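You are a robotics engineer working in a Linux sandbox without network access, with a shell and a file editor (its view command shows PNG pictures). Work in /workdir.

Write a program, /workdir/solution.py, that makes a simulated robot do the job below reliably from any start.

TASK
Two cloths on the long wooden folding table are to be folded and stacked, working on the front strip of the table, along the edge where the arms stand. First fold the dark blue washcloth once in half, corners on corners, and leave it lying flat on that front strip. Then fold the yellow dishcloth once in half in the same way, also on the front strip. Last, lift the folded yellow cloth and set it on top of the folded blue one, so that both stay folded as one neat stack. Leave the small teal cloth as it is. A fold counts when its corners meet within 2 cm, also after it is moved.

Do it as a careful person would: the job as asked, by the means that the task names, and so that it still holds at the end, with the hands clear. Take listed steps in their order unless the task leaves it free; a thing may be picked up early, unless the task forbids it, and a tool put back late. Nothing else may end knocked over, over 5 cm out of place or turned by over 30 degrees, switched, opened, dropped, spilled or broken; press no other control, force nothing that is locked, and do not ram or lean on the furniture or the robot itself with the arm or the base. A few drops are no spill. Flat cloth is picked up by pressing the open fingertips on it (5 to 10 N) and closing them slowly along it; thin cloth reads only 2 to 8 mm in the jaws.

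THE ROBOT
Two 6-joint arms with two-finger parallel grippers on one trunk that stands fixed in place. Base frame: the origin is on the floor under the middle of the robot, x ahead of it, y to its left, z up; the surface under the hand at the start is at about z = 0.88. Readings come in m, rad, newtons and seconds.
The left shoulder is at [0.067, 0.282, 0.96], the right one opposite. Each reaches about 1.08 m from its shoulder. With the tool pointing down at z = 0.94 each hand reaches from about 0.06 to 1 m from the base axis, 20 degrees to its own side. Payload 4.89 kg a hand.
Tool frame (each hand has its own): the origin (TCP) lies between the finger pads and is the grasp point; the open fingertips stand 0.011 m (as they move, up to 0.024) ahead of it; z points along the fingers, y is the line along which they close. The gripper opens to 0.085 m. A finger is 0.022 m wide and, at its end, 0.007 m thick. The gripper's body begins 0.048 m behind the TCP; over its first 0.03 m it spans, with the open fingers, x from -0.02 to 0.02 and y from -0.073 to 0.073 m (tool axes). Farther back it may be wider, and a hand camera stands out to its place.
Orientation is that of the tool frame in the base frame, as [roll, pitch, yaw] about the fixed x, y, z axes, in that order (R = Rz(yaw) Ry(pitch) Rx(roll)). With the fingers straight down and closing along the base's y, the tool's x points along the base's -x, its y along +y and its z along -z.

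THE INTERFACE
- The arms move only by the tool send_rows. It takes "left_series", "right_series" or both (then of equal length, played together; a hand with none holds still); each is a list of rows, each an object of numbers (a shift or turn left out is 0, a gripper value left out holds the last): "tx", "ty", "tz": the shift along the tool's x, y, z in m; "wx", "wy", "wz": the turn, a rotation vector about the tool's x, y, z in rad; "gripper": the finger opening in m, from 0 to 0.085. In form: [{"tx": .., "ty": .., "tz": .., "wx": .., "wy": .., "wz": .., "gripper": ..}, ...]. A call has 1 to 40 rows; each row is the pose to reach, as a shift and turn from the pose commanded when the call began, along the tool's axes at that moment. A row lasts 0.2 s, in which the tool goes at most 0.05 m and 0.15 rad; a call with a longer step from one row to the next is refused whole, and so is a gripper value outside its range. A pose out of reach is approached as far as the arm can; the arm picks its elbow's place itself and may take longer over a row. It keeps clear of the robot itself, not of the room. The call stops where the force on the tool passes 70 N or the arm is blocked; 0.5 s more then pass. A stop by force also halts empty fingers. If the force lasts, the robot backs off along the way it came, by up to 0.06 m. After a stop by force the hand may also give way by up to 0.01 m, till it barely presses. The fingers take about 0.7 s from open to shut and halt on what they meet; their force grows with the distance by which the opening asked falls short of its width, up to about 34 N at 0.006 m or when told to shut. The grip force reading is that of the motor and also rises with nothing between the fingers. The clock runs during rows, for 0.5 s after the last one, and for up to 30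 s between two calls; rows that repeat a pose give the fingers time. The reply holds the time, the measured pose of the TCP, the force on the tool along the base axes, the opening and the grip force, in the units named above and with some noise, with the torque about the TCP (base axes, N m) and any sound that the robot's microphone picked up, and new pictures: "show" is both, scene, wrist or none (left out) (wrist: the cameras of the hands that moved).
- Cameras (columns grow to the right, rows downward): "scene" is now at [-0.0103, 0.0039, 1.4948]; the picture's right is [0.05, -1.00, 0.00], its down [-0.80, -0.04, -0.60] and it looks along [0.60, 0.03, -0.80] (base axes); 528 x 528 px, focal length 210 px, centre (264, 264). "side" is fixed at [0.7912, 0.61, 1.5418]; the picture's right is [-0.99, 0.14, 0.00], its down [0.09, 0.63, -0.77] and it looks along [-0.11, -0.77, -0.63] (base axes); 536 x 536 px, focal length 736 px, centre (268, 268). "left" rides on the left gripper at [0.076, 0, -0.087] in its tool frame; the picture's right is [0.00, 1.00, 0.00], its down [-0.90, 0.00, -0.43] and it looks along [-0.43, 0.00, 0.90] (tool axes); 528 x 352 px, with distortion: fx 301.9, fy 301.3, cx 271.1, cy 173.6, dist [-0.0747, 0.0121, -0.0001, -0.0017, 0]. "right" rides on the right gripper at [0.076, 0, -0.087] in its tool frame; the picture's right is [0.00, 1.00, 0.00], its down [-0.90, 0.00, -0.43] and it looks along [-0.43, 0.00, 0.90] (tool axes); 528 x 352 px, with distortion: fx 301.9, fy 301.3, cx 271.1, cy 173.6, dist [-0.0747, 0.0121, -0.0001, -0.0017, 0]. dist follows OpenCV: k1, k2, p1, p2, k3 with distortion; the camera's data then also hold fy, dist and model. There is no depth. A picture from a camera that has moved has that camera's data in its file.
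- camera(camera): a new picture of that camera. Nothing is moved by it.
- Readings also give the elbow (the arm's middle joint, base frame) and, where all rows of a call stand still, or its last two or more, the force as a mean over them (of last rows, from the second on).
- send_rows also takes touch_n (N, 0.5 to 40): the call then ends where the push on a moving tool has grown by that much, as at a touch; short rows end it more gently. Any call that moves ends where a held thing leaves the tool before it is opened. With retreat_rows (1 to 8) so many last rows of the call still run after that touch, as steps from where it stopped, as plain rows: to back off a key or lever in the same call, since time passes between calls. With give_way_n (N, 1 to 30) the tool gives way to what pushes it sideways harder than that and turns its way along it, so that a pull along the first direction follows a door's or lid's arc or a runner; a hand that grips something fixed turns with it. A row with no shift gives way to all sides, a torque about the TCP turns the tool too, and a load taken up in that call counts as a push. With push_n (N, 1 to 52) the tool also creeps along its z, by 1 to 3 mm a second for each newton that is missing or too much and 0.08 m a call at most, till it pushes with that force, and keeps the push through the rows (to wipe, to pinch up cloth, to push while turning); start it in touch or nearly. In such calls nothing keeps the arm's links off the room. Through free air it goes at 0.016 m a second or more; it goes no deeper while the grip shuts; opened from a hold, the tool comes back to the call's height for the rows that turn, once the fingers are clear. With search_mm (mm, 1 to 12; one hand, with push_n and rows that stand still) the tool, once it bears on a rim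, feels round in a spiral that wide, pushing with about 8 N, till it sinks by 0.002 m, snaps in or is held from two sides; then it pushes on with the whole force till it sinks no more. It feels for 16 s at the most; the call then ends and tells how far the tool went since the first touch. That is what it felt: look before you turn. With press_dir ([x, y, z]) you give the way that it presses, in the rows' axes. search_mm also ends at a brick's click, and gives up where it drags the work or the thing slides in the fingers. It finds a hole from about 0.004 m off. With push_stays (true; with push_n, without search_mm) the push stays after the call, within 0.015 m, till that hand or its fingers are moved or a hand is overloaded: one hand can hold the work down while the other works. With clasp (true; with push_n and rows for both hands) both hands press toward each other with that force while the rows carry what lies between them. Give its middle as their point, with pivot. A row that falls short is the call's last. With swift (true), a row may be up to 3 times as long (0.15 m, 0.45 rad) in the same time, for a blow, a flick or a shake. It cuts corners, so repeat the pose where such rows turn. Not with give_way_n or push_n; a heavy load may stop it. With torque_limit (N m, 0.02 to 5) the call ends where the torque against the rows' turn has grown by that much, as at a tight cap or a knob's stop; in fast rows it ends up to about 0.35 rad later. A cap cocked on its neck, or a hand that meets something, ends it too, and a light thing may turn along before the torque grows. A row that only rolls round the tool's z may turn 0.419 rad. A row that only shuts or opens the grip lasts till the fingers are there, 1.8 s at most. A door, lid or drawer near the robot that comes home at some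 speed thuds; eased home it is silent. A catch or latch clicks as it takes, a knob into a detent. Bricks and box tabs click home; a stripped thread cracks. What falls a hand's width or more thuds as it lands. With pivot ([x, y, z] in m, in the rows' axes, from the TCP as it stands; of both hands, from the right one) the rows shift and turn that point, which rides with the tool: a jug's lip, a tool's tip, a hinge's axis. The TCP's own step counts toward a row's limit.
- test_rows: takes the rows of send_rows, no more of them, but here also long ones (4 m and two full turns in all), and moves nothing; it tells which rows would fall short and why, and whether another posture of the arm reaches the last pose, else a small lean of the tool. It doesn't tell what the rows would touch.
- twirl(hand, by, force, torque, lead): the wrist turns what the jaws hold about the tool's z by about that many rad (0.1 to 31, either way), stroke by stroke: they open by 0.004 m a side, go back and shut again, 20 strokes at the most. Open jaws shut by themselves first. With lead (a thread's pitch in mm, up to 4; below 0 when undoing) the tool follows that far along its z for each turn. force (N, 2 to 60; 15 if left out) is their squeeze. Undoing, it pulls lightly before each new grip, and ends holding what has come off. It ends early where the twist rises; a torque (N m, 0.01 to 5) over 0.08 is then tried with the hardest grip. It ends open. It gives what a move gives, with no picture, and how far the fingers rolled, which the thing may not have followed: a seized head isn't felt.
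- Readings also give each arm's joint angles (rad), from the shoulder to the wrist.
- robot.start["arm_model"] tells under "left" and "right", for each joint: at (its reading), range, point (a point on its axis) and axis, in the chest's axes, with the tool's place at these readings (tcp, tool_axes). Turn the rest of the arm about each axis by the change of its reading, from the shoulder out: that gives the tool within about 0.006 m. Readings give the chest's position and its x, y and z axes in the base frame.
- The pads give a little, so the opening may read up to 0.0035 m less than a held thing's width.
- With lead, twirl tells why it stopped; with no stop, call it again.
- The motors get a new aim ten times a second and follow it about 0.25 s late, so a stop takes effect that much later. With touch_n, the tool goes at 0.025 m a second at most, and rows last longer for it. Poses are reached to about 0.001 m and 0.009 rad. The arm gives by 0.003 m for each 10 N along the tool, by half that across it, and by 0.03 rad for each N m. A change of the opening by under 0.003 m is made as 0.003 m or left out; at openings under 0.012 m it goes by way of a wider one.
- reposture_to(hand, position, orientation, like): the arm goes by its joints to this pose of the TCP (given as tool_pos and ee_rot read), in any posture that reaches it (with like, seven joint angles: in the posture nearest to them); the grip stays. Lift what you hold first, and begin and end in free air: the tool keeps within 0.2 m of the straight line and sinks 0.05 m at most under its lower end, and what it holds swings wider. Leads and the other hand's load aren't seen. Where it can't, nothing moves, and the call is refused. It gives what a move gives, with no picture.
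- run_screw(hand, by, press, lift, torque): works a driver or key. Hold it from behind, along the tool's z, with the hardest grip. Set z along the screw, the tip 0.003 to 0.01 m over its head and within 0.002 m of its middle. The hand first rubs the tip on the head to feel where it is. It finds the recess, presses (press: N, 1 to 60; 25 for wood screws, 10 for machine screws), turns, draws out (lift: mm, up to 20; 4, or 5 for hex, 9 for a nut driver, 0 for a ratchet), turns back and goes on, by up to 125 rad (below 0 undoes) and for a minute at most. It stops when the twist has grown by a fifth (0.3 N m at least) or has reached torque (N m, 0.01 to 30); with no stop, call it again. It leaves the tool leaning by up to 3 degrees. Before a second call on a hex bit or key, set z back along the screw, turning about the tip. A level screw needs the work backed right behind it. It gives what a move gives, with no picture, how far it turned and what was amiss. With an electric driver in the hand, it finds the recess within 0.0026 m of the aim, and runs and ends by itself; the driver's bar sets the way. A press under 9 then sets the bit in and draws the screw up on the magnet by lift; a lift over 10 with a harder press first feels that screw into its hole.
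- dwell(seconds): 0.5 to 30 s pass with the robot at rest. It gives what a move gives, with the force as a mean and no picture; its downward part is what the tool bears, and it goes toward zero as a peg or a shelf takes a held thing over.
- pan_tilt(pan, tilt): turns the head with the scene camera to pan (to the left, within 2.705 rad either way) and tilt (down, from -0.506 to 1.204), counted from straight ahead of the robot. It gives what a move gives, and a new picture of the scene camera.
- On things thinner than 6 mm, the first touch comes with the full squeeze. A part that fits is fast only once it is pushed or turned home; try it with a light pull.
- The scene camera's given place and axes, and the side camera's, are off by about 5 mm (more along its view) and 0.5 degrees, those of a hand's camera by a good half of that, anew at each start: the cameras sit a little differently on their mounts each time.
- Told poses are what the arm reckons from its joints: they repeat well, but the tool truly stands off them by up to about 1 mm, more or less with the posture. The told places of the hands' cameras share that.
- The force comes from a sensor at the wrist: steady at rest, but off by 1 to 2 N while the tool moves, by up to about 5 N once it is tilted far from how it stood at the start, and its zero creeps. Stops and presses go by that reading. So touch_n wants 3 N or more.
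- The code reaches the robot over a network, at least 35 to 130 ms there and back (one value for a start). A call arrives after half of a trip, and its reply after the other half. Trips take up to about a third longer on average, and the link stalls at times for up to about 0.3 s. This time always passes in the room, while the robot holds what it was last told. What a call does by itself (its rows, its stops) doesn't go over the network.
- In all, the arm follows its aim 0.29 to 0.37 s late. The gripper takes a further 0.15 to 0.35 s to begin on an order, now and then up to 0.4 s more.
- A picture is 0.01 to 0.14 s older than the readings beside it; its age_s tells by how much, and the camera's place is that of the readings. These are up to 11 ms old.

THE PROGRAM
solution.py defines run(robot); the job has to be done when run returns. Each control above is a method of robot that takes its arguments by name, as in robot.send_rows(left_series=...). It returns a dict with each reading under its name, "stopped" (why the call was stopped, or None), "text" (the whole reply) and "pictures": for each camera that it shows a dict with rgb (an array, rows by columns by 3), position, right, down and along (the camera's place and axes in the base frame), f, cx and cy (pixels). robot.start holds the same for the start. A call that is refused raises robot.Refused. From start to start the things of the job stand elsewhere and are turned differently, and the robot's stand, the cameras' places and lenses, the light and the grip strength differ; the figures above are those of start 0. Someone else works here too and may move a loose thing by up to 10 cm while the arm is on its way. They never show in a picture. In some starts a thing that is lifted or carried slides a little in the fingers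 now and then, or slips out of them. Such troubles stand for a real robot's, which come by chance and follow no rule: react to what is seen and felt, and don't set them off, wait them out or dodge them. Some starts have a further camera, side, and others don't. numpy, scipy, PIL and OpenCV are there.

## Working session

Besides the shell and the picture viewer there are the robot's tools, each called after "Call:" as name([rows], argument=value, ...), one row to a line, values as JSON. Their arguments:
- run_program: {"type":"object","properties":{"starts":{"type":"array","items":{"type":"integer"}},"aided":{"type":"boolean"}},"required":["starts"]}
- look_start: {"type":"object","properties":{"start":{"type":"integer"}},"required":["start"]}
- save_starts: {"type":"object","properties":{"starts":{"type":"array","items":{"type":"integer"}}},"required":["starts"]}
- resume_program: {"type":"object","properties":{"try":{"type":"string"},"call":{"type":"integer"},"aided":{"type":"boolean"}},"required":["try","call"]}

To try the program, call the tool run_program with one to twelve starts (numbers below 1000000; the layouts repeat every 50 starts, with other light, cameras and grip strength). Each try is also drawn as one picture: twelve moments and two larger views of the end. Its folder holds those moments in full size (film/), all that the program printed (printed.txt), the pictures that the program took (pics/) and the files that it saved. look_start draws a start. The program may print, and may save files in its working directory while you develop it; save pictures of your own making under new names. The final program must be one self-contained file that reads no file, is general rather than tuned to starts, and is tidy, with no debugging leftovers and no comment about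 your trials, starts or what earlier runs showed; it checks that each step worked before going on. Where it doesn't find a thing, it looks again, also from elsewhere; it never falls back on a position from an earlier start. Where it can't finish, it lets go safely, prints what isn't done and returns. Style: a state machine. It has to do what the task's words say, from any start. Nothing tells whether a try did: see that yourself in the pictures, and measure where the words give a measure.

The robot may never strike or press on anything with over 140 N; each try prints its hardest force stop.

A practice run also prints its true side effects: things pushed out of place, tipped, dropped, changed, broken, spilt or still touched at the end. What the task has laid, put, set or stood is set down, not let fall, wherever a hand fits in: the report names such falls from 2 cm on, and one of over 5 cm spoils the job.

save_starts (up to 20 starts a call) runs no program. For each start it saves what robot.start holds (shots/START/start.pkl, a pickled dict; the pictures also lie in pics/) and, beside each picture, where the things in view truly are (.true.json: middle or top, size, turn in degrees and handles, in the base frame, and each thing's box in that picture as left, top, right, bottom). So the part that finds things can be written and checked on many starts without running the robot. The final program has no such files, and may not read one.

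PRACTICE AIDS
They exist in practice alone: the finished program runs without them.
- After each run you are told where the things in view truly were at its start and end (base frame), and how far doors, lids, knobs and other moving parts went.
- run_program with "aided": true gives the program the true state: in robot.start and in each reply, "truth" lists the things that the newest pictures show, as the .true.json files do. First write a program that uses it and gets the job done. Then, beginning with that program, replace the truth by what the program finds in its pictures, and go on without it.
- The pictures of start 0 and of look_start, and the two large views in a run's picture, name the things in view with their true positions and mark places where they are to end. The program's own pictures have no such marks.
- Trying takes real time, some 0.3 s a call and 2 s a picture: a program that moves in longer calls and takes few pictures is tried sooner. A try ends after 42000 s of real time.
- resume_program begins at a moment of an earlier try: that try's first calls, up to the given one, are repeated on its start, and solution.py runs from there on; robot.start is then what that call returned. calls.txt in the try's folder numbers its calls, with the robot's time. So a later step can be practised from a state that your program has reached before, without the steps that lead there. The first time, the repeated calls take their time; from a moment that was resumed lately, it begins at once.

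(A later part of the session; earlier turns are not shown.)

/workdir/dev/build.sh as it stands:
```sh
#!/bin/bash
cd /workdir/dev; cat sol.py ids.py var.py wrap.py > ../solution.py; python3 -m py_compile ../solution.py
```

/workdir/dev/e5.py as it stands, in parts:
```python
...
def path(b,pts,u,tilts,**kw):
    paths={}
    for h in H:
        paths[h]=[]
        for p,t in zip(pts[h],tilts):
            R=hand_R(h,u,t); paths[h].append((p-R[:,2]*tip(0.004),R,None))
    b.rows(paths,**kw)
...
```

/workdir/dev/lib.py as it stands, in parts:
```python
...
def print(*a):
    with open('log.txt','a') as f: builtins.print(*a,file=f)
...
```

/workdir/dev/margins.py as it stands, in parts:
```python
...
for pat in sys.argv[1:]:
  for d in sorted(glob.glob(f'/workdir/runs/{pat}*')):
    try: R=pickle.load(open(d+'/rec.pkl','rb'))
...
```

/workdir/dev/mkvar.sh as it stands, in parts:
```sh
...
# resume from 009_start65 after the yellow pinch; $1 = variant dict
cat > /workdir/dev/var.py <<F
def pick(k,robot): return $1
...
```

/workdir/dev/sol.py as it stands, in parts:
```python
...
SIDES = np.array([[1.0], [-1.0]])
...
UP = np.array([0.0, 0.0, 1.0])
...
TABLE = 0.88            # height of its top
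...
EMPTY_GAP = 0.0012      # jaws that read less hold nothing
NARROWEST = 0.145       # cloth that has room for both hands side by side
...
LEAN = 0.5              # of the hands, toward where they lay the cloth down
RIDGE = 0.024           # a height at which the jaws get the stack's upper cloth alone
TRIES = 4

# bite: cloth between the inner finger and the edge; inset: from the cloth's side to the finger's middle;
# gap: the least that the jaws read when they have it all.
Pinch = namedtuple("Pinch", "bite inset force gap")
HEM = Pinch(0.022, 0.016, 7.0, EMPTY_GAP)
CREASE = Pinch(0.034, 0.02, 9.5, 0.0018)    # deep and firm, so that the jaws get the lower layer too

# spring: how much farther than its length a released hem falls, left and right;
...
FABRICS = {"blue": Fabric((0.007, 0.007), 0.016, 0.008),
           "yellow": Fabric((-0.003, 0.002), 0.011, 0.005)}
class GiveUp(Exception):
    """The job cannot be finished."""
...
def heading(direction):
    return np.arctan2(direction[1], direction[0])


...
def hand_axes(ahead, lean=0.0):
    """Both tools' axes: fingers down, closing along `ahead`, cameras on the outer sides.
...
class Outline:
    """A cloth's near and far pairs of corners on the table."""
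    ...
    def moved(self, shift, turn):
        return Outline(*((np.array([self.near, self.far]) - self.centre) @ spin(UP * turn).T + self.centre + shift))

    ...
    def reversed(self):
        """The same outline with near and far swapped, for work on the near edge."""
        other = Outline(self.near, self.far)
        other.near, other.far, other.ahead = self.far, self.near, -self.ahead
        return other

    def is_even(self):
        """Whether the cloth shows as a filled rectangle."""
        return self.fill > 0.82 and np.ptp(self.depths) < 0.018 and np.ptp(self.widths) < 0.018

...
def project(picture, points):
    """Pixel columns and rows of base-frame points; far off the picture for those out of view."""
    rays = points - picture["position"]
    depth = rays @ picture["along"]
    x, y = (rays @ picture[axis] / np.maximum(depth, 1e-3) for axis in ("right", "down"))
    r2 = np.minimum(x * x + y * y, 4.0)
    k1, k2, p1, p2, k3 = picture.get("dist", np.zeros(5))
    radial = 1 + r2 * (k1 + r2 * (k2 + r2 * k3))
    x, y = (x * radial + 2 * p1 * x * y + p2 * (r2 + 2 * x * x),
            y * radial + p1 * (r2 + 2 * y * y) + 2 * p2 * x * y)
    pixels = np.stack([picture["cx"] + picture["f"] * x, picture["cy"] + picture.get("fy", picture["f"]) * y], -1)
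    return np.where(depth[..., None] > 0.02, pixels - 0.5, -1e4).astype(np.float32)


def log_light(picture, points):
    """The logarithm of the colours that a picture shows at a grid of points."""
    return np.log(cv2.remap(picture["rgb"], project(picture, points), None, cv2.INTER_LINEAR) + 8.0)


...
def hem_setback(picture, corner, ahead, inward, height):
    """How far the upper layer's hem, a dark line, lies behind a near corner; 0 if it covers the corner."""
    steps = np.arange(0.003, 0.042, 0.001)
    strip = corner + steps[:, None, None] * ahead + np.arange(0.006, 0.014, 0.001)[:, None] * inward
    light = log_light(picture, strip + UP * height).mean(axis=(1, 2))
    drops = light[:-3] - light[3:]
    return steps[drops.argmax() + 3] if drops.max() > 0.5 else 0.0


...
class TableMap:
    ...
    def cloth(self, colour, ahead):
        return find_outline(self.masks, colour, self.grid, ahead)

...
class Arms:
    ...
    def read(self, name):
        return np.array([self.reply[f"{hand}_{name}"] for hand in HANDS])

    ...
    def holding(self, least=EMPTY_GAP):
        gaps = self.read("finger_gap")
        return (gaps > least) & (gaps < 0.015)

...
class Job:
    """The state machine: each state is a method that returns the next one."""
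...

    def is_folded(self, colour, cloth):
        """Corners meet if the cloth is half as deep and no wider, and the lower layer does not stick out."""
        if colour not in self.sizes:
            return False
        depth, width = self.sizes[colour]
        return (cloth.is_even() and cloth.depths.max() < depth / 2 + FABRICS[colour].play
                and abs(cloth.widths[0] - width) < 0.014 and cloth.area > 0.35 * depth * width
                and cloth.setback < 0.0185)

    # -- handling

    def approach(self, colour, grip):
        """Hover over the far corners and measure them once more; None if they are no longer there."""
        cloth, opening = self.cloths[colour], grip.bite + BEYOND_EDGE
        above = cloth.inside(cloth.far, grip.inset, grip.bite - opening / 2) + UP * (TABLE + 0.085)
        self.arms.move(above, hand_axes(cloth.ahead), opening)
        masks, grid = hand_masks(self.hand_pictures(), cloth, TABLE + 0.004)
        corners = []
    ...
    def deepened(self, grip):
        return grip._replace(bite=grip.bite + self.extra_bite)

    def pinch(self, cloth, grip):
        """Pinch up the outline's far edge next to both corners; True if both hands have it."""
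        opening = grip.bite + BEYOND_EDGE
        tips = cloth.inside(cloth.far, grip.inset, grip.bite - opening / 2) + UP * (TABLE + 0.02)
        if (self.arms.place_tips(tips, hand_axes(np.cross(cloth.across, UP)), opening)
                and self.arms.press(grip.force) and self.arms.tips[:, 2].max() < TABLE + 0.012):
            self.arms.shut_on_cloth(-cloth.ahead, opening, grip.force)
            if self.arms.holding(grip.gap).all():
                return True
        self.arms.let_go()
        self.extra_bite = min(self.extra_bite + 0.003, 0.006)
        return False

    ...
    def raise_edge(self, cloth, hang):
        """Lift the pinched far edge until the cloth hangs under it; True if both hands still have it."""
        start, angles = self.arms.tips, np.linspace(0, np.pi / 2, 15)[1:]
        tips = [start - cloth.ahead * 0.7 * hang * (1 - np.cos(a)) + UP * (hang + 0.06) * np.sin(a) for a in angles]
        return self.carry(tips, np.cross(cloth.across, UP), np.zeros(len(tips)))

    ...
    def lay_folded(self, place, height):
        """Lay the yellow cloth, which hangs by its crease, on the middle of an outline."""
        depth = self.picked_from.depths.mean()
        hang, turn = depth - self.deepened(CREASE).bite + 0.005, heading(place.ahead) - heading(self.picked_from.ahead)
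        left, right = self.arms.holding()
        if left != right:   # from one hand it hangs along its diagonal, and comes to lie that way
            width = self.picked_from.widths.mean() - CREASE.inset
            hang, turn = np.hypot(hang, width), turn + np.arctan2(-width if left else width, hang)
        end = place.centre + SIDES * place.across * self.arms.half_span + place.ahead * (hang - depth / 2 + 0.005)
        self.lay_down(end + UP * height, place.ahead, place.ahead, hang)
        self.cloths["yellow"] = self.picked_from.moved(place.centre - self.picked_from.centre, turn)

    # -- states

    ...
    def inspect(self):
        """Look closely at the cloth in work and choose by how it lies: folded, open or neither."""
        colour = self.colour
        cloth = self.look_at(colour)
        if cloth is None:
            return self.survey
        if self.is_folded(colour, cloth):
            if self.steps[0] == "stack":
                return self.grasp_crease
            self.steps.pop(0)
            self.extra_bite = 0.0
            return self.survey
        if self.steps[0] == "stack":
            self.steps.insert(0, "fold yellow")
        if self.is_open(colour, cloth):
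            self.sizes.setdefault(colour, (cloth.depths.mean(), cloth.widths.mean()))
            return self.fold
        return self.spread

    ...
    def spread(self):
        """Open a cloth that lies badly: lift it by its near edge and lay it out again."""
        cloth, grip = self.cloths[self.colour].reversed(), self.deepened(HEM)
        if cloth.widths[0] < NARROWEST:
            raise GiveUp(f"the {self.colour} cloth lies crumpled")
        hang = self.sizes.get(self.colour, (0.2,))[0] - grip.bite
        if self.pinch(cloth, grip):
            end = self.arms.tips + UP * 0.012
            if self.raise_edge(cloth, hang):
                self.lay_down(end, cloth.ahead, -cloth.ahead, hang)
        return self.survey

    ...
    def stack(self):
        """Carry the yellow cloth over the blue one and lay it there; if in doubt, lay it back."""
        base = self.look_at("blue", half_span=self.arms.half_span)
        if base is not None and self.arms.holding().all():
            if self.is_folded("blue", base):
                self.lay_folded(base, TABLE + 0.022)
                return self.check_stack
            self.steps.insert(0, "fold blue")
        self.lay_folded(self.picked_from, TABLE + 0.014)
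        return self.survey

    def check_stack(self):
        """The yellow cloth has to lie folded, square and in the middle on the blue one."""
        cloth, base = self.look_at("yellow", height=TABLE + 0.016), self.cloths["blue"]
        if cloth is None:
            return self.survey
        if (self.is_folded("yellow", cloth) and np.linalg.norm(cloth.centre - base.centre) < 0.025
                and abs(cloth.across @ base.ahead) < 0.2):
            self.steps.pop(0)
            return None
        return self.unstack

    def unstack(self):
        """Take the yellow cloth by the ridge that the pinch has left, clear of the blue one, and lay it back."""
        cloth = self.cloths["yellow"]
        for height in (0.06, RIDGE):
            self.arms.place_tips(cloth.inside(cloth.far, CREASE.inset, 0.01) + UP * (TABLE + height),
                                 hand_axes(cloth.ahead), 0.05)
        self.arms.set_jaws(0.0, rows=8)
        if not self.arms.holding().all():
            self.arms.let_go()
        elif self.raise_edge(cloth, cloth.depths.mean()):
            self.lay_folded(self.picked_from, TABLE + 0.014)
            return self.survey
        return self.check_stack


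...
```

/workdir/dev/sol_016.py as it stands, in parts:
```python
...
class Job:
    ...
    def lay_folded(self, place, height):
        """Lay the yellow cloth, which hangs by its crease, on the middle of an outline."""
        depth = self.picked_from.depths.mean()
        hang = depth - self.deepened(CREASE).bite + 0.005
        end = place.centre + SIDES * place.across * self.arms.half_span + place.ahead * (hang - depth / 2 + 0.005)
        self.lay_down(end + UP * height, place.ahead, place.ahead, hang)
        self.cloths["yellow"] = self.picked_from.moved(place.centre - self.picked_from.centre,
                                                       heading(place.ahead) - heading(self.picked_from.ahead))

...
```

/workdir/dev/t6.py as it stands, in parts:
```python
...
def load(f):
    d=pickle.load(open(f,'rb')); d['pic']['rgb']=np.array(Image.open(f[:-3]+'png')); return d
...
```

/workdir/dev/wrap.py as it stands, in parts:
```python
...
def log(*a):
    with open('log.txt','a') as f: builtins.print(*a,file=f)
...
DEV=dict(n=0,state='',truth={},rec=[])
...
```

```bash
cd /workdir/runs; cat > ../dev/trace.py <<'E'
import sys,glob,pickle,re,ast,numpy as np
for pat in sys.argv[1:]:
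  for d in sorted(glob.glob(f'/workdir/runs/{pat}')):
    print('==',d.split('/')[-1],open(d+'/printed.txt').read().strip()[-80:].replace('\n',' '))
    R=pickle.load(open(d+'/rec.pkl','rb')); print('  ',{k:v for k,v in R[0].items() if k not in('what','id')}); i=1; line=''
    for l in open(d+'/log.txt').read().split('\n')[1:]:
        if l.startswith('STATE'):
            s=l.split()[1]
            if s not in('survey','inspect'): line+=' '+s
        elif l.startswith('INDUCED'): line+=' !'+l.split()[1]
        elif 'STOP' in l: line+=' STOP'
        elif l.startswith('NOTE'):
            r=R[i] if i<len(R) else {}; i+=1
            if r.get('what')=='look_at' and 'depths' in r and r['state']!='stack':
                g=r.get('gap'); ex=''
                if g and max(r['depths'])<150: ex=f" gap{g} {np.linalg.norm(g,axis=1).round().astype(int).tolist()}"
                print(f"   {line:28} {r['colour'][0]} D{r['depths']} W{r['widths']} S{r['size']} f{r['fill']:.2f} a{r['area'] if r['size'] else 0:.2f} sb{r['setback']}{ex}".replace(', ',',')); line=''
    if line: print('   ',line)
E
python3 ../dev/trace.py '017*'
```

```text
== 017_start0 
   {'CASE': '', 'HOW': 'light', 'RIDGE': 0.026}
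                                b D[197,194] W[192,191] S0 f0.94 a0.00 sb0
    fold !shortblue             b D[101,99] W[191,196] S[196,192] f0.96 a0.52 sb16 gap[[21,0,8],[18,2,13]] [22,22]
    slide                       y D[196,194] W[164,164] S0 f0.96 a0.00 sb0
    fold !shortyellow           y D[98,96] W[164,170] S[195,164] f0.96 a0.52 sb21 gap[[22,-2,10],[17,3,10]] [24,20]
    spread !spreadyellow        y D[178,162] W[157,165] S[195,164] f0.92 a0.91 sb0
    fold                        y D[90,87] W[161,170] S[195,164] f0.91 a0.48 sb11 gap[[8,3,-13],[-4,-2,-5]] [16,7]
                                y D[89,87] W[161,170] S[195,164] f0.91 a0.48 sb0 gap[[8,3,-13],[-4,-2,-5]] [16,7]
    grasp_crease stack check_stack y D[70,71] W[160,166] S[195,164] f0.87 a0.40 sb6 gap[[-3,4,-7],[-4,-2,-2]] [9,5]
== 017_start1 
   {'CASE': '', 'HOW': 'plough', 'RIDGE': 0.026}
                                b D[192,197] W[200,199] S0 f0.94 a0.00 sb0
    fold !shortblue             b D[95,100] W[198,205] S[194,200] f0.94 a0.52 sb15 gap[[14,-2,7],[17,0,11]] [16,20]
    slide                       y D[193,196] W[174,174] S0 f0.94 a0.00 sb0
    fold !shortyellow           y D[96,97] W[173,178] S[195,174] f0.94 a0.52 sb19 gap[[22,0,10],[15,3,10]] [24,18]
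    spread !spreadyellow        y D[182,176] W[171,173] S[195,174] f0.93 a0.97 sb10
    fold                        y D[92,90] W[168,177] S[195,174] f0.92 a0.48 sb0 gap[[9,2,-10],[10,0,-14]] [14,17]
                                y D[93,89] W[168,178] S[195,174] f0.92 a0.48 sb0 gap[[9,2,-10],[10,0,-14]] [14,17]
    grasp_crease stack check_stack y D[69,72] W[168,173] S[195,174] f0.87 a0.40 sb0 gap[[-1,1,-9],[9,1,-12]] [9,15]
== 017_start2 
   {'CASE': '', 'HOW': 'plough2', 'RIDGE': 0.026}
                                b D[191,199] W[195,194] S0 f0.94 a0.00 sb0
    fold !shortblue             b D[95,99] W[192,199] S[195,195] f0.94 a0.52 sb12 gap[[14,0,8],[15,2,13]] [16,20]
    slide                       y D[191,198] W[168,168] S0 f0.93 a0.00 sb0
    fold !shortyellow           y D[98,99] W[168,173] S[195,168] f0.94 a0.52 sb24 gap[[28,1,12],[16,4,10]] [30,19]
    spread !spreadyellow        y D[179,177] W[168,168] S[195,168] f0.93 a0.97 sb0
    fold                        y D[88,88] W[164,175] S[195,168] f0.90 a0.48 sb0 gap[[4,0,-13],[6,-1,-1]] [14,6]
                                y D[88,88] W[165,174] S[195,168] f0.90 a0.48 sb0 gap[[4,0,-13],[6,-1,-1]] [14,6]
    grasp_crease stack          b D[95,100] W[192,199] S[195,195] f0.94 a0.52 sb13 gap[[14,0,8],[15,2,13]] [16,20]
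                                y D[72,77] W[163,170] S[195,168] f0.86 a0.41 sb7 gap[[-6,-2,-11],[13,-2,-1]] [13,13]
    grasp_crease stack check_stack y D[66,69] W[167,170] S[195,168] f0.86 a0.38 sb6 gap[[-2,-1,-9],[5,-2,-3]] [9,6]
== 017_start3 e 1]       ~~~~~~~~~~~~~~~~~~~~~~~~~~~~~~~~~~~~~~~~~~~~~~~~~~~^^^^^ KeyError: ''
   {'CASE': 'offcentre', 'HOW': '', 'RIDGE': 0.022}
                                b D[196,196] W[196,195] S0 f0.95 a0.00 sb0
    fold                        b D[98,100] W[196,202] S[196,196] f0.94 a0.53 sb0 gap[[-2,0,12],[-3,0,13]] [12,13]
    slide                       y D[194,195] W[169,170] S0 f0.95 a0.00 sb0
    fold                        y D[92,91] W[169,175] S[195,169] f0.92 a0.51 sb0 gap[[6,1,11],[2,4,10]] [13,11]
                                y D[93,90] W[169,175] S[195,169] f0.92 a0.51 sb0 gap[[6,1,11],[2,4,10]] [13,11]
    grasp_crease stack !off check_stack y D[76,78] W[170,169] S[195,169] f0.91 a0.42 sb9 gap[[11,3,9],[3,6,12]] [15,14]
    unstack                     y D[76,71] W[168,170] S[195,169] f0.92 a0.40 sb9 gap[[12,2,11],[7,5,10]] [16,13]
    grasp_crease stack check_stack y D[73,67] W[168,170] S[195,169] f0.93 a0.37 sb26 gap[[28,7,5],[6,9,9]] [29,14]
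    unstack                     y D[76,62] W[168,170] S[195,169] f0.91 a0.37 sb0 gap[[49,9,10],[3,15,10]] [51,18]
    grasp_crease stack check_stack y D[77,62] W[168,170] S[195,169] f0.90 a0.37 sb37 gap[[50,10,6],[9,15,9]] [51,20]
    unstack slide               y D[81,66] W[167,168] S[195,169] f0.90 a0.39 sb41 gap[[52,9,10],[13,14,9]] [54,21]
     spread !spreadyellow
== 017_start4 e 1]       ~~~~~~~~~~~~~~~~~~~~~~~~~~~~~~~~~~~~~~~~~~~~~~~~~~~^^^^^ KeyError: ''
   {'CASE': 'slip_carry0', 'HOW': '', 'RIDGE': 0.026}
                                b D[198,194] W[195,195] S0 f0.95 a0.00 sb0
    fold                        b D[99,99] W[193,201] S[196,195] f0.94 a0.53 sb0 gap[[-6,0,5],[-6,1,12]] [8,13]
    slide                       y D[197,194] W[167,169] S0 f0.95 a0.00 sb0
    fold                        y D[96,95] W[168,174] S[196,168] f0.92 a0.53 sb0 gap[[-3,0,9],[-11,4,6]] [9,13]
                                y D[96,95] W[168,174] S[196,168] f0.92 a0.53 sb0 gap[[-3,0,9],[-11,4,6]] [9,13]
    grasp_crease stack !slip    y D[60,50] W[150,159] S[196,168] f0.71 a0.30 sb24 gap[[-3,-34,-1],[-30,-4,5]] [34,31]
     spread !spreadyellow
== 017_start5 e 1]       ~~~~~~~~~~~~~~~~~~~~~~~~~~~~~~~~~~~~~~~~~~~~~~~~~~~^^^^^ KeyError: ''
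   {'CASE': 'offcentre', 'HOW': '', 'RIDGE': 0.026}
                                b D[195,196] W[188,188] S0 f0.95 a0.00 sb0
    fold                        b D[98,100] W[185,192] S[196,188] f0.93 a0.53 sb0 gap[[-2,-1,6],[-4,2,11]] [6,12]
    slide                       y D[195,195] W[160,162] S0 f0.95 a0.00 sb0
    fold                        y D[93,94] W[161,166] S[195,161] f0.90 a0.52 sb0 gap[[0,3,9],[-4,6,8]] [9,11]
                                y D[92,94] W[161,167] S[195,161] f0.91 a0.52 sb0 gap[[0,3,9],[-4,6,8]] [9,11]
    grasp_crease stack !off check_stack y D[75,75] W[161,161] S[195,161] f0.88 a0.43 sb0 gap[[5,4,10],[-4,5,12]] [12,14]
    unstack                     y D[91,74] W[162,161] S[195,161] f0.90 a0.45 sb16 gap[[18,6,10],[1,9,9]] [21,13]
    grasp_crease stack check_stack y D[90,74] W[158,157] S[195,161] f0.91 a0.44 sb20 gap[[21,7,9],[4,9,9]] [24,13]
    unstack slide               y D[99,101] W[160,165] S[195,161] f0.96 a0.53 sb27 gap[[24,-3,10],[28,1,10]] [26,30]
     spread !spreadyellow
== 017_start6 
   {'CASE': '', 'HOW': 'light', 'RIDGE': 0.026}
                                b D[200,197] W[193,191] S0 f0.94 a0.00 sb0
    fold !shortblue             b D[104,99] W[192,196] S[198,192] f0.94 a0.52 sb12 gap[[19,2,8],[14,4,12]] [21,19]
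    slide                       y D[199,196] W[166,164] S0 f0.94 a0.00 sb0
    fold !shortyellow           y D[100,97] W[165,170] S[197,165] f0.92 a0.52 sb20 gap[[22,-1,10],[17,1,10]] [24,20]
    spread !spreadyellow        y D[180,174] W[165,165] S[197,165] f0.94 a0.94 sb9
    fold                        y D[91,83] W[164,170] S[197,165] f0.90 a0.47 sb0 gap[[1,-3,-7],[-13,-1,-19]] [8,23]
                                y D[93,83] W[164,171] S[197,165] f0.89 a0.47 sb0 gap[[1,-3,-7],[-13,-1,-19]] [8,23]
    grasp_crease stack check_stack y D[72,70] W[166,167] S[197,165] f0.86 a0.39 sb0 gap[[-1,-4,-2],[-4,-3,-13]] [5,14]
== 017_start7 ot done: fold yellow, stack (row 1 steps farther than a row can; nothing moved).
   {'CASE': '', 'HOW': 'plough', 'RIDGE': 0.026}
                                b D[194,194] W[197,196] S0 f0.95 a0.00 sb0
    fold !shortblue             b D[102,101] W[198,202] S[194,197] f0.96 a0.53 sb19 gap[[23,-1,7],[22,1,13]] [24,26]
    spread !spreadblue          b D[195,194] W[197,197] S[194,197] f0.95 a1.04 sb0
    fold                        b D[100,97] W[195,201] S[194,197] f0.95 a0.52 sb0 gap[[11,5,-15],[5,3,-8]] [19,10]
    slide                       y D[195,193] W[171,170] S0 f0.95 a0.00 sb0
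    fold !shortyellow           y D[97,96] W[171,176] S[194,171] f0.96 a0.52 sb0 gap[[21,1,11],[16,4,10]] [24,19]
                                y D[98,96] W[171,176] S[194,171] f0.96 a0.52 sb0 gap[[21,1,11],[16,4,10]] [24,19]
    grasp_crease stack check_stack y D[89,78] W[168,169] S[194,171] f0.93 a0.44 sb23 gap[[24,4,9],[12,6,8]] [26,16]
    unstack slide               y D[107,79] W[169,168] S[194,171] f0.85 a0.49 sb0 gap[[45,15,11],[9,14,9]] [49,19]
    spread !spreadyellow        y D[109,80] W[169,169] S[194,171] f0.84 a0.50 sb0 gap[[47,16,11],[15,17,8]] [51,24]
    spread                      y D[109,71] W[168,170] S[194,171] f0.74 a0.50 sb0 gap[[137,-34,0],[3,14,16]] [141,21]
     spread
== 017_start8 Not done: fold yellow, stack (too many tries at 'spread').
   {'CASE': '', 'HOW': 'plough2', 'RIDGE': 0.026}
                                b D[198,193] W[190,190] S0 f0.94 a0.00 sb0
    fold !shortblue             b D[101,97] W[190,194] S[196,190] f0.94 a0.51 sb12 gap[[20,3,12],[14,3,13]] [24,19]
    slide                       y D[198,192] W[162,163] S0 f0.94 a0.00 sb0
    fold !shortyellow           y D[97,94] W[162,169] S[195,163] f0.96 a0.51 sb15 gap[[17,-4,11],[14,1,10]] [21,17]
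                                y D[97,94] W[163,169] S[195,163] f0.96 a0.52 sb16 gap[[17,-4,11],[14,1,10]] [21,17]
    grasp_crease stack check_stack y D[85,76] W[161,162] S[195,163] f0.94 a0.42 sb19 gap[[21,3,15],[11,6,7]] [26,14]
    unstack                     y D[109,77] W[161,163] S[195,163] f0.83 a0.49 sb40 gap[[44,5,11],[14,12,9]] [46,21]
    spread !spreadyellow        y D[90,56] W[158,160] S[195,163] f0.69 a0.39 sb6 gap[[82,-61,10],[-9,-69,3]] [103,70]
    spread                      y D[82,58] W[159,160] S[195,163] f0.73 a0.35 sb7 gap[[75,-50,7],[-11,-65,6]] [90,66]
    spread                      y D[81,51] W[160,159] S[195,163] f0.70 a0.34 sb0 gap[[75,-53,10],[-9,-67,6]] [92,68]
    spread                      y D[82,50] W[159,159] S[195,163] f0.69 a0.34 sb0 gap[[78,-54,6],[-6,-66,6]] [95,67]
== 017_start9 Not done: fold yellow, stack (the yellow cloth lies crumpled).
   {'CASE': 'slip_carry1', 'HOW': '', 'RIDGE': 0.026}
                                b D[194,189] W[194,194] S0 f0.94 a0.00 sb0
    fold                        b D[97,95] W[192,199] S[191,194] f0.93 a0.53 sb0 gap[[1,1,11],[-4,2,14]] [11,15]
    slide                       y D[192,189] W[167,168] S0 f0.95 a0.00 sb0
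    fold                        y D[90,92] W[167,172] S[191,167] f0.92 a0.52 sb0 gap[[6,1,11],[-6,6,5]] [13,10]
                                y D[91,93] W[167,173] S[191,167] f0.93 a0.52 sb0 gap[[6,1,11],[-6,6,5]] [13,10]
    grasp_crease stack !slip    y D[71,65] W[115,107] S[191,167] f0.69 a0.27 sb27 gap[[9,0,15],[-4,-20,5]] [17,21]
     spread
```

```bash
cd /workdir/runs; grep "'state': 'stack'" 017_start2/log.txt | cut -c1-260; cat > ../dev/setb.py <<'E'
import sys,glob,pickle,numpy as np
from PIL import Image
sys.path.insert(0,'/workdir/dev'); from sol import *
rows=[]
for pat in sys.argv[1:]:
  for d in sorted(glob.glob(f'/workdir/runs/{pat}*')):
    R=[r for r in pickle.load(open(d+'/rec.pkl','rb')) if r.get('what')=='look_at']
    P=[p for p in sorted(glob.glob(d+'/v*.pkl')) if p[:-4].endswith(('inspect','stack')) and 'scene' not in p]
    if len(P)!=2*len(R): continue
    for r,pl,pr in zip(R,P[::2],P[1::2]):
        if 'depths' not in r or max(r['depths'])>150: continue
        o=Outline(*(np.c_[np.array(r[k])/1000,[0,0]] for k in('near','far'))); h=TABLE+(0.016 if r['state']=='check_stack' else 0.004)
        for i,p in enumerate((pl,pr)):
            pic=pickle.load(open(p,'rb'))['pic']; pic={k:(np.array(v) if isinstance(v,list) else v) for k,v in pic.items()}
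            pic['rgb']=np.array(Image.open(p[:-4]+'.png')); pic['position']=pic['position']+r['off'][i]/1000*pic['right']
            steps=np.arange(0.003,0.042,0.001); strip=o.near[i]+steps[:,None,None]*o.ahead+np.arange(0.006,0.014,0.001)[:,None]*(-SIDES[i]*o.across)
            light=log_light(pic,strip+UP*h).mean(axis=(1,2)); dr=light[:-3]-light[3:]
            rows.append((r['colour'],r['state'],d.split('/')[-1],i,r['gap'][i][0] if 'gap' in r else None,round(steps[dr.argmax()+3]*1000),round(float(dr.max()),2),round(float(dr[steps[3:]>0.0115].max()),2)))
for key in sorted({r[:2] for r in rows}):
    S=[r for r in rows if r[:2]==key]; print(key,len(S))
    g=[r for r in S if r[4] is None or r[4]<11]; b=[r for r in S if r[4] is not None and r[4]>=11]
    print('  good, strongest far drop:',[(r[2][1:].replace('_start','/'),r[4],r[5],r[7]) for r in sorted(g,key=lambda r:-r[7])[:6]])
    print('  dx>=11 (dx,sb,drop):',sorted((r[4],r[5],r[6]) for r in b))
E
python3 ../dev/setb.py 013 014 015 016 017
```

```text
NOTE {'what': 'look_at', 'state': 'stack', 'colour': 'blue', 'depths': [95, 100], 'widths': [193, 199], 'near': [[536, 179], [536, -14]], 'far': [[631, 181], [636, -18]], 'setback': 13, 'fill': 0.81, 'area': 0.443, 'size': [195, 195], 'off': [1.0, -1.7], 'true
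NOTE {'what': 'look_at', 'state': 'stack', 'colour': 'blue', 'depths': [96, 100], 'widths': [192, 199], 'near': [[536, 178], [536, -14]], 'far': [[632, 181], [636, -18]], 'setback': 13, 'fill': 0.943, 'area': 0.516, 'size': [195, 195], 'off': [1.0, -1.7], 'tru
('blue', 'inspect') 98
  good, strongest far drop: [('14/16', 1, 15, 0.07), ('13/16', 6, 13, 0.06), ('14/56', 5, 24, 0.06), ('15/101', None, 8, 0.06), ('13/66', -2, 18, 0.05), ('16/1', 1, 14, 0.05)]
  dx>=11 (dx,sb,drop): [(11, 30, 0.03), (14, 6, 0.08), (14, 6, 0.09), (14, 6, 0.1), (14, 12, 0.59), (14, 12, 0.61), (15, 12, 0.66), (15, 13, 0.61), (17, 15, 0.53), (18, 16, 0.55), (19, 12, 0.13), (20, 16, 0.51), (21, 11, 0.11), (21, 19, 0.42), (22, 19, 0.59), (23, 15, 0.09), (27, 22, 0.09), (169, 9, 0.11)]
('blue', 'stack') 96
  good, strongest far drop: [('14/17', 3, 16, 0.05), ('14/56', 5, 16, 0.05), ('15/101', None, 6, 0.05), ('17/5', -2, 14, 0.05), ('13/66', -2, 13, 0.04), ('14/15', 3, 7, 0.04)]
  dx>=11 (dx,sb,drop): [(11, 30, 0.02), (14, 6, 0.08), (14, 7, 0.09), (14, 7, 0.09), (14, 11, 0.63), (14, 12, 0.65), (15, 13, 0.61), (15, 13, 0.62), (17, 15, 0.48), (18, 16, 0.53), (19, 12, 0.13), (20, 18, 0.52), (21, 13, 0.1)]
('yellow', 'check_stack') 90
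  good, strongest far drop: [('15/101', None, 13, 0.93), ('15/108', None, 12, 0.87), ('17/3', 9, 37, 0.52), ('17/0', -4, 13, 0.43), ('17/6', -4, 12, 0.33), ('15/106', None, 10, 0.3)]
  dx>=11 (dx,sb,drop): [(11, 6, 0.73), (11, 9, 0.7), (11, 12, 0.6), (11, 14, 0.37), (12, 8, 0.48), (12, 11, 0.81), (12, 13, 0.54), (14, 11, 0.79), (14, 15, 0.5), (15, 11, 0.99), (15, 13, 0.56), (15, 13, 0.76), (17, 16, 0.74), (18, 18, 0.44), (21, 19, 0.91), (21, 20, 0.76), (21, 20, 0.85), (23, 20, 0.75), (24, 23, 0.66), (25, 24, 1.02), (28, 25, 0.9), (28, 26, 0.51), (50, 41, 0.09)]
('yellow', 'inspect') 228
  good, strongest far drop: [('17/9', 9, 27, 0.8), ('17/0', -4, 11, 0.49), ('17/0', -4, 11, 0.45), ('17/6', -13, 11, 0.32), ('16/4', 6, 37, 0.3), ('16/4', 6, 37, 0.3)]
  dx>=11 (dx,sb,drop): [(12, 9, 0.75), (13, 16, 1.05), (13, 18, 0.83), (13, 24, 0.14), (13, 41, 0.55), (14, 11, 0.15), (14, 11, 0.62), (14, 12, 0.91), (15, 12, 0.58), (15, 12, 0.75), (15, 21, 0.18), (16, 15, 0.35), (16, 15, 0.82), (16, 16, 0.54), (17, 15, 0.66), (17, 15, 0.77), (17, 15, 0.88), (17, 17, 0.98), (18, 16, 0.88), (18, 20, 0.33), (21, 19, 0.52), (21, 20, 0.46), (22, 19, 0.63), (22, 19, 0.78), (22, 21, 0.77), (24, 24, 0.86), (28, 25, 0.81), (28, 26, 0.47), (28, 27, 0.6), (44, 40, 0.77), (45, 37, 0.08), (47, 40, 0.11), (49, 39, 0.09), (52, 41, 0.06), (75, 6, 0.33), (75, 6, 0.66), (78, 9, 0.09), (82, 6, 0.63), (137, 6, 0.1)]
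```

```bash
cd /workdir/dev && python3 - <<'E'
s=open('sol.py').read()
def rep(a,b):
    global s
    assert s.count(a)==1,(s.count(a),a); s=s.replace(a,b)
rep('''# gap: the least that the jaws read when they have it all.
Pinch = namedtuple("Pinch", "bite inset force gap")
HEM = Pinch(0.022, 0.016, 7.0, EMPTY_GAP)
CREASE = Pinch(0.034, 0.02, 9.5, 0.0018)    # deep and firm, so that the jaws get the lower layer too
''','''# gap: the least that the jaws read when they have it all; lean: raises the finger on the robot's side.
Pinch = namedtuple("Pinch", "bite inset force gap lean", defaults=(EMPTY_GAP, 0.0))
HEM = Pinch(0.022, 0.016, 7.0)
CREASE = Pinch(0.034, 0.02, 9.5, gap=0.0018)    # deep and firm, so that the jaws get the lower layer too
UPPER_HEM = Pinch(0.055, 0.016, 3.5, lean=0.07)  # light, so that the jaws get the upper layer alone
''')
rep('''hand_axes(np.cross(cloth.across, UP)), opening)''','''hand_axes(np.cross(cloth.across, UP), grip.lean), opening)''')
rep('''        hang, turn = depth - self.deepened(CREASE).bite + 0.005, heading(place.ahead) - heading(self.picked_from.ahead)
        left, right = self.arms.holding()
        if left != right:   # from one hand it hangs along its diagonal, and comes to lie that way
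            width = self.picked_from.widths.mean() - CREASE.inset
            hang, turn = np.hypot(hang, width), turn + np.arctan2(-width if left else width, hang)
''','''        hang = depth - self.deepened(CREASE).bite + 0.005
''')
rep('''        self.cloths["yellow"] = self.picked_from.moved(place.centre - self.picked_from.centre, turn)
''','''        self.cloths["yellow"] = self.picked_from.moved(place.centre - self.picked_from.centre,
                                                       heading(place.ahead) - heading(self.picked_from.ahead))
''')
rep('''if drops.max() > 0.5 else''','''if drops.max() > 0.4 else''')
a=s.index('    def is_folded('); b=s.index('    # -- handling')
s=s[:a]+'''    def is_halved(self, colour, cloth):
        depth, width = self.sizes[colour]
        return cloth.depths.max() < depth / 2 + FABRICS[colour].play and abs(cloth.widths[0] - width) < 0.014

    def is_folded(self, colour, cloth, setback):
        """Corners meet if the cloth is half as deep and no wider, and the lower layer does not stick out."""
        return (colour in self.sizes and self.is_halved(colour, cloth) and cloth.is_even()
                and cloth.area > 0.35 * np.prod(self.sizes[colour]) and cloth.setback < setback)

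'''+s[b:]
rep('''        if self.is_folded(colour, cloth):
''','''        if self.is_folded(colour, cloth, FRESH_SETBACK):
''')
rep('''            if self.is_folded("blue", base):''','''            if self.is_halved("blue", base):''')
rep('''(self.is_folded("yellow", cloth) and''','''(self.is_folded("yellow", cloth, FINAL_SETBACK) and''')
rep('''        cloth, grip = self.cloths[self.colour].reversed(), self.deepened(HEM)
        if cloth.widths[0] < NARROWEST:
            raise GiveUp(f"the {self.colour} cloth lies crumpled")
        hang = self.sizes.get(self.colour, (0.2,))[0] - grip.bite
        if self.pinch(cloth, grip):
''','''        cloth, depth = self.cloths[self.colour].reversed(), self.sizes.get(self.colour, (0.2,))[0]
        if cloth.widths[0] < NARROWEST:
            raise GiveUp(f"the {self.colour} cloth lies crumpled")
        grip, hang = UPPER_HEM if cloth.depths.max() < depth / 2 + 0.02 else HEM, depth - HEM.bite
        if self.pinch(cloth, self.deepened(grip)):
''')
rep('''        """Take the yellow cloth by the ridge that the pinch has left, clear of the blue one, and lay it back."""''',
'''        """Lift the yellow cloth by the ridge that the pinch has left; stack it anew, or lay it back to refold it."""''')
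rep('''        elif self.raise_edge(cloth, cloth.depths.mean()):
''','''        elif self.raise_edge(cloth, cloth.depths.mean()):
            if self.is_folded("yellow", cloth, FINAL_SETBACK):
                return self.stack
''')
rep('''RIDGE = 0.024 ''','''RIDGE = 0.022 ''')
rep('''TRIES = 4
''','''FRESH_SETBACK = 0.0115  # how far the upper hem may lie behind the lower one, just after a fold
FINAL_SETBACK = 0.0185  # and in the stack
TRIES = 4
''')
open('sol.py','w').write(s)
E
cat > var.py <<'E'
# induced troubles for testing the recovery paths
def once(key):
    if key in DEV: return False
    DEV[key]=1; log('INDUCED',key); return True
def induce(case,how):
    lay0=Job.lay_folded; appr0=Job.approach
    def lay(self,place,height):
        if case=='offcentre' and once('off'): place=place.moved(np.array([0,-0.03,0]),0)
        return lay0(self,place,height)
    Job.lay_folded=lay
    def appr(self,colour,grip):
        r=appr0(self,colour,grip)
        if how and r is not None and DEV['state']=='fold' and once('short'+colour): r=Outline(r.near+np.array([how]).T*r.ahead,r.far)
        return r
    Job.approach=appr
V=[('',(0.03,0.025)),('',(-0.025,-0.025)),('',(0.045,0.012)),('offcentre',()),('',(0.012,0.04))]
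def pick(k,robot):
    if k>=10: return {}
    case,how=V[k%len(V)]; induce(case,how); return dict(CASE=case,HOW=how)
E
./build.sh
```

```text
(no output)
```

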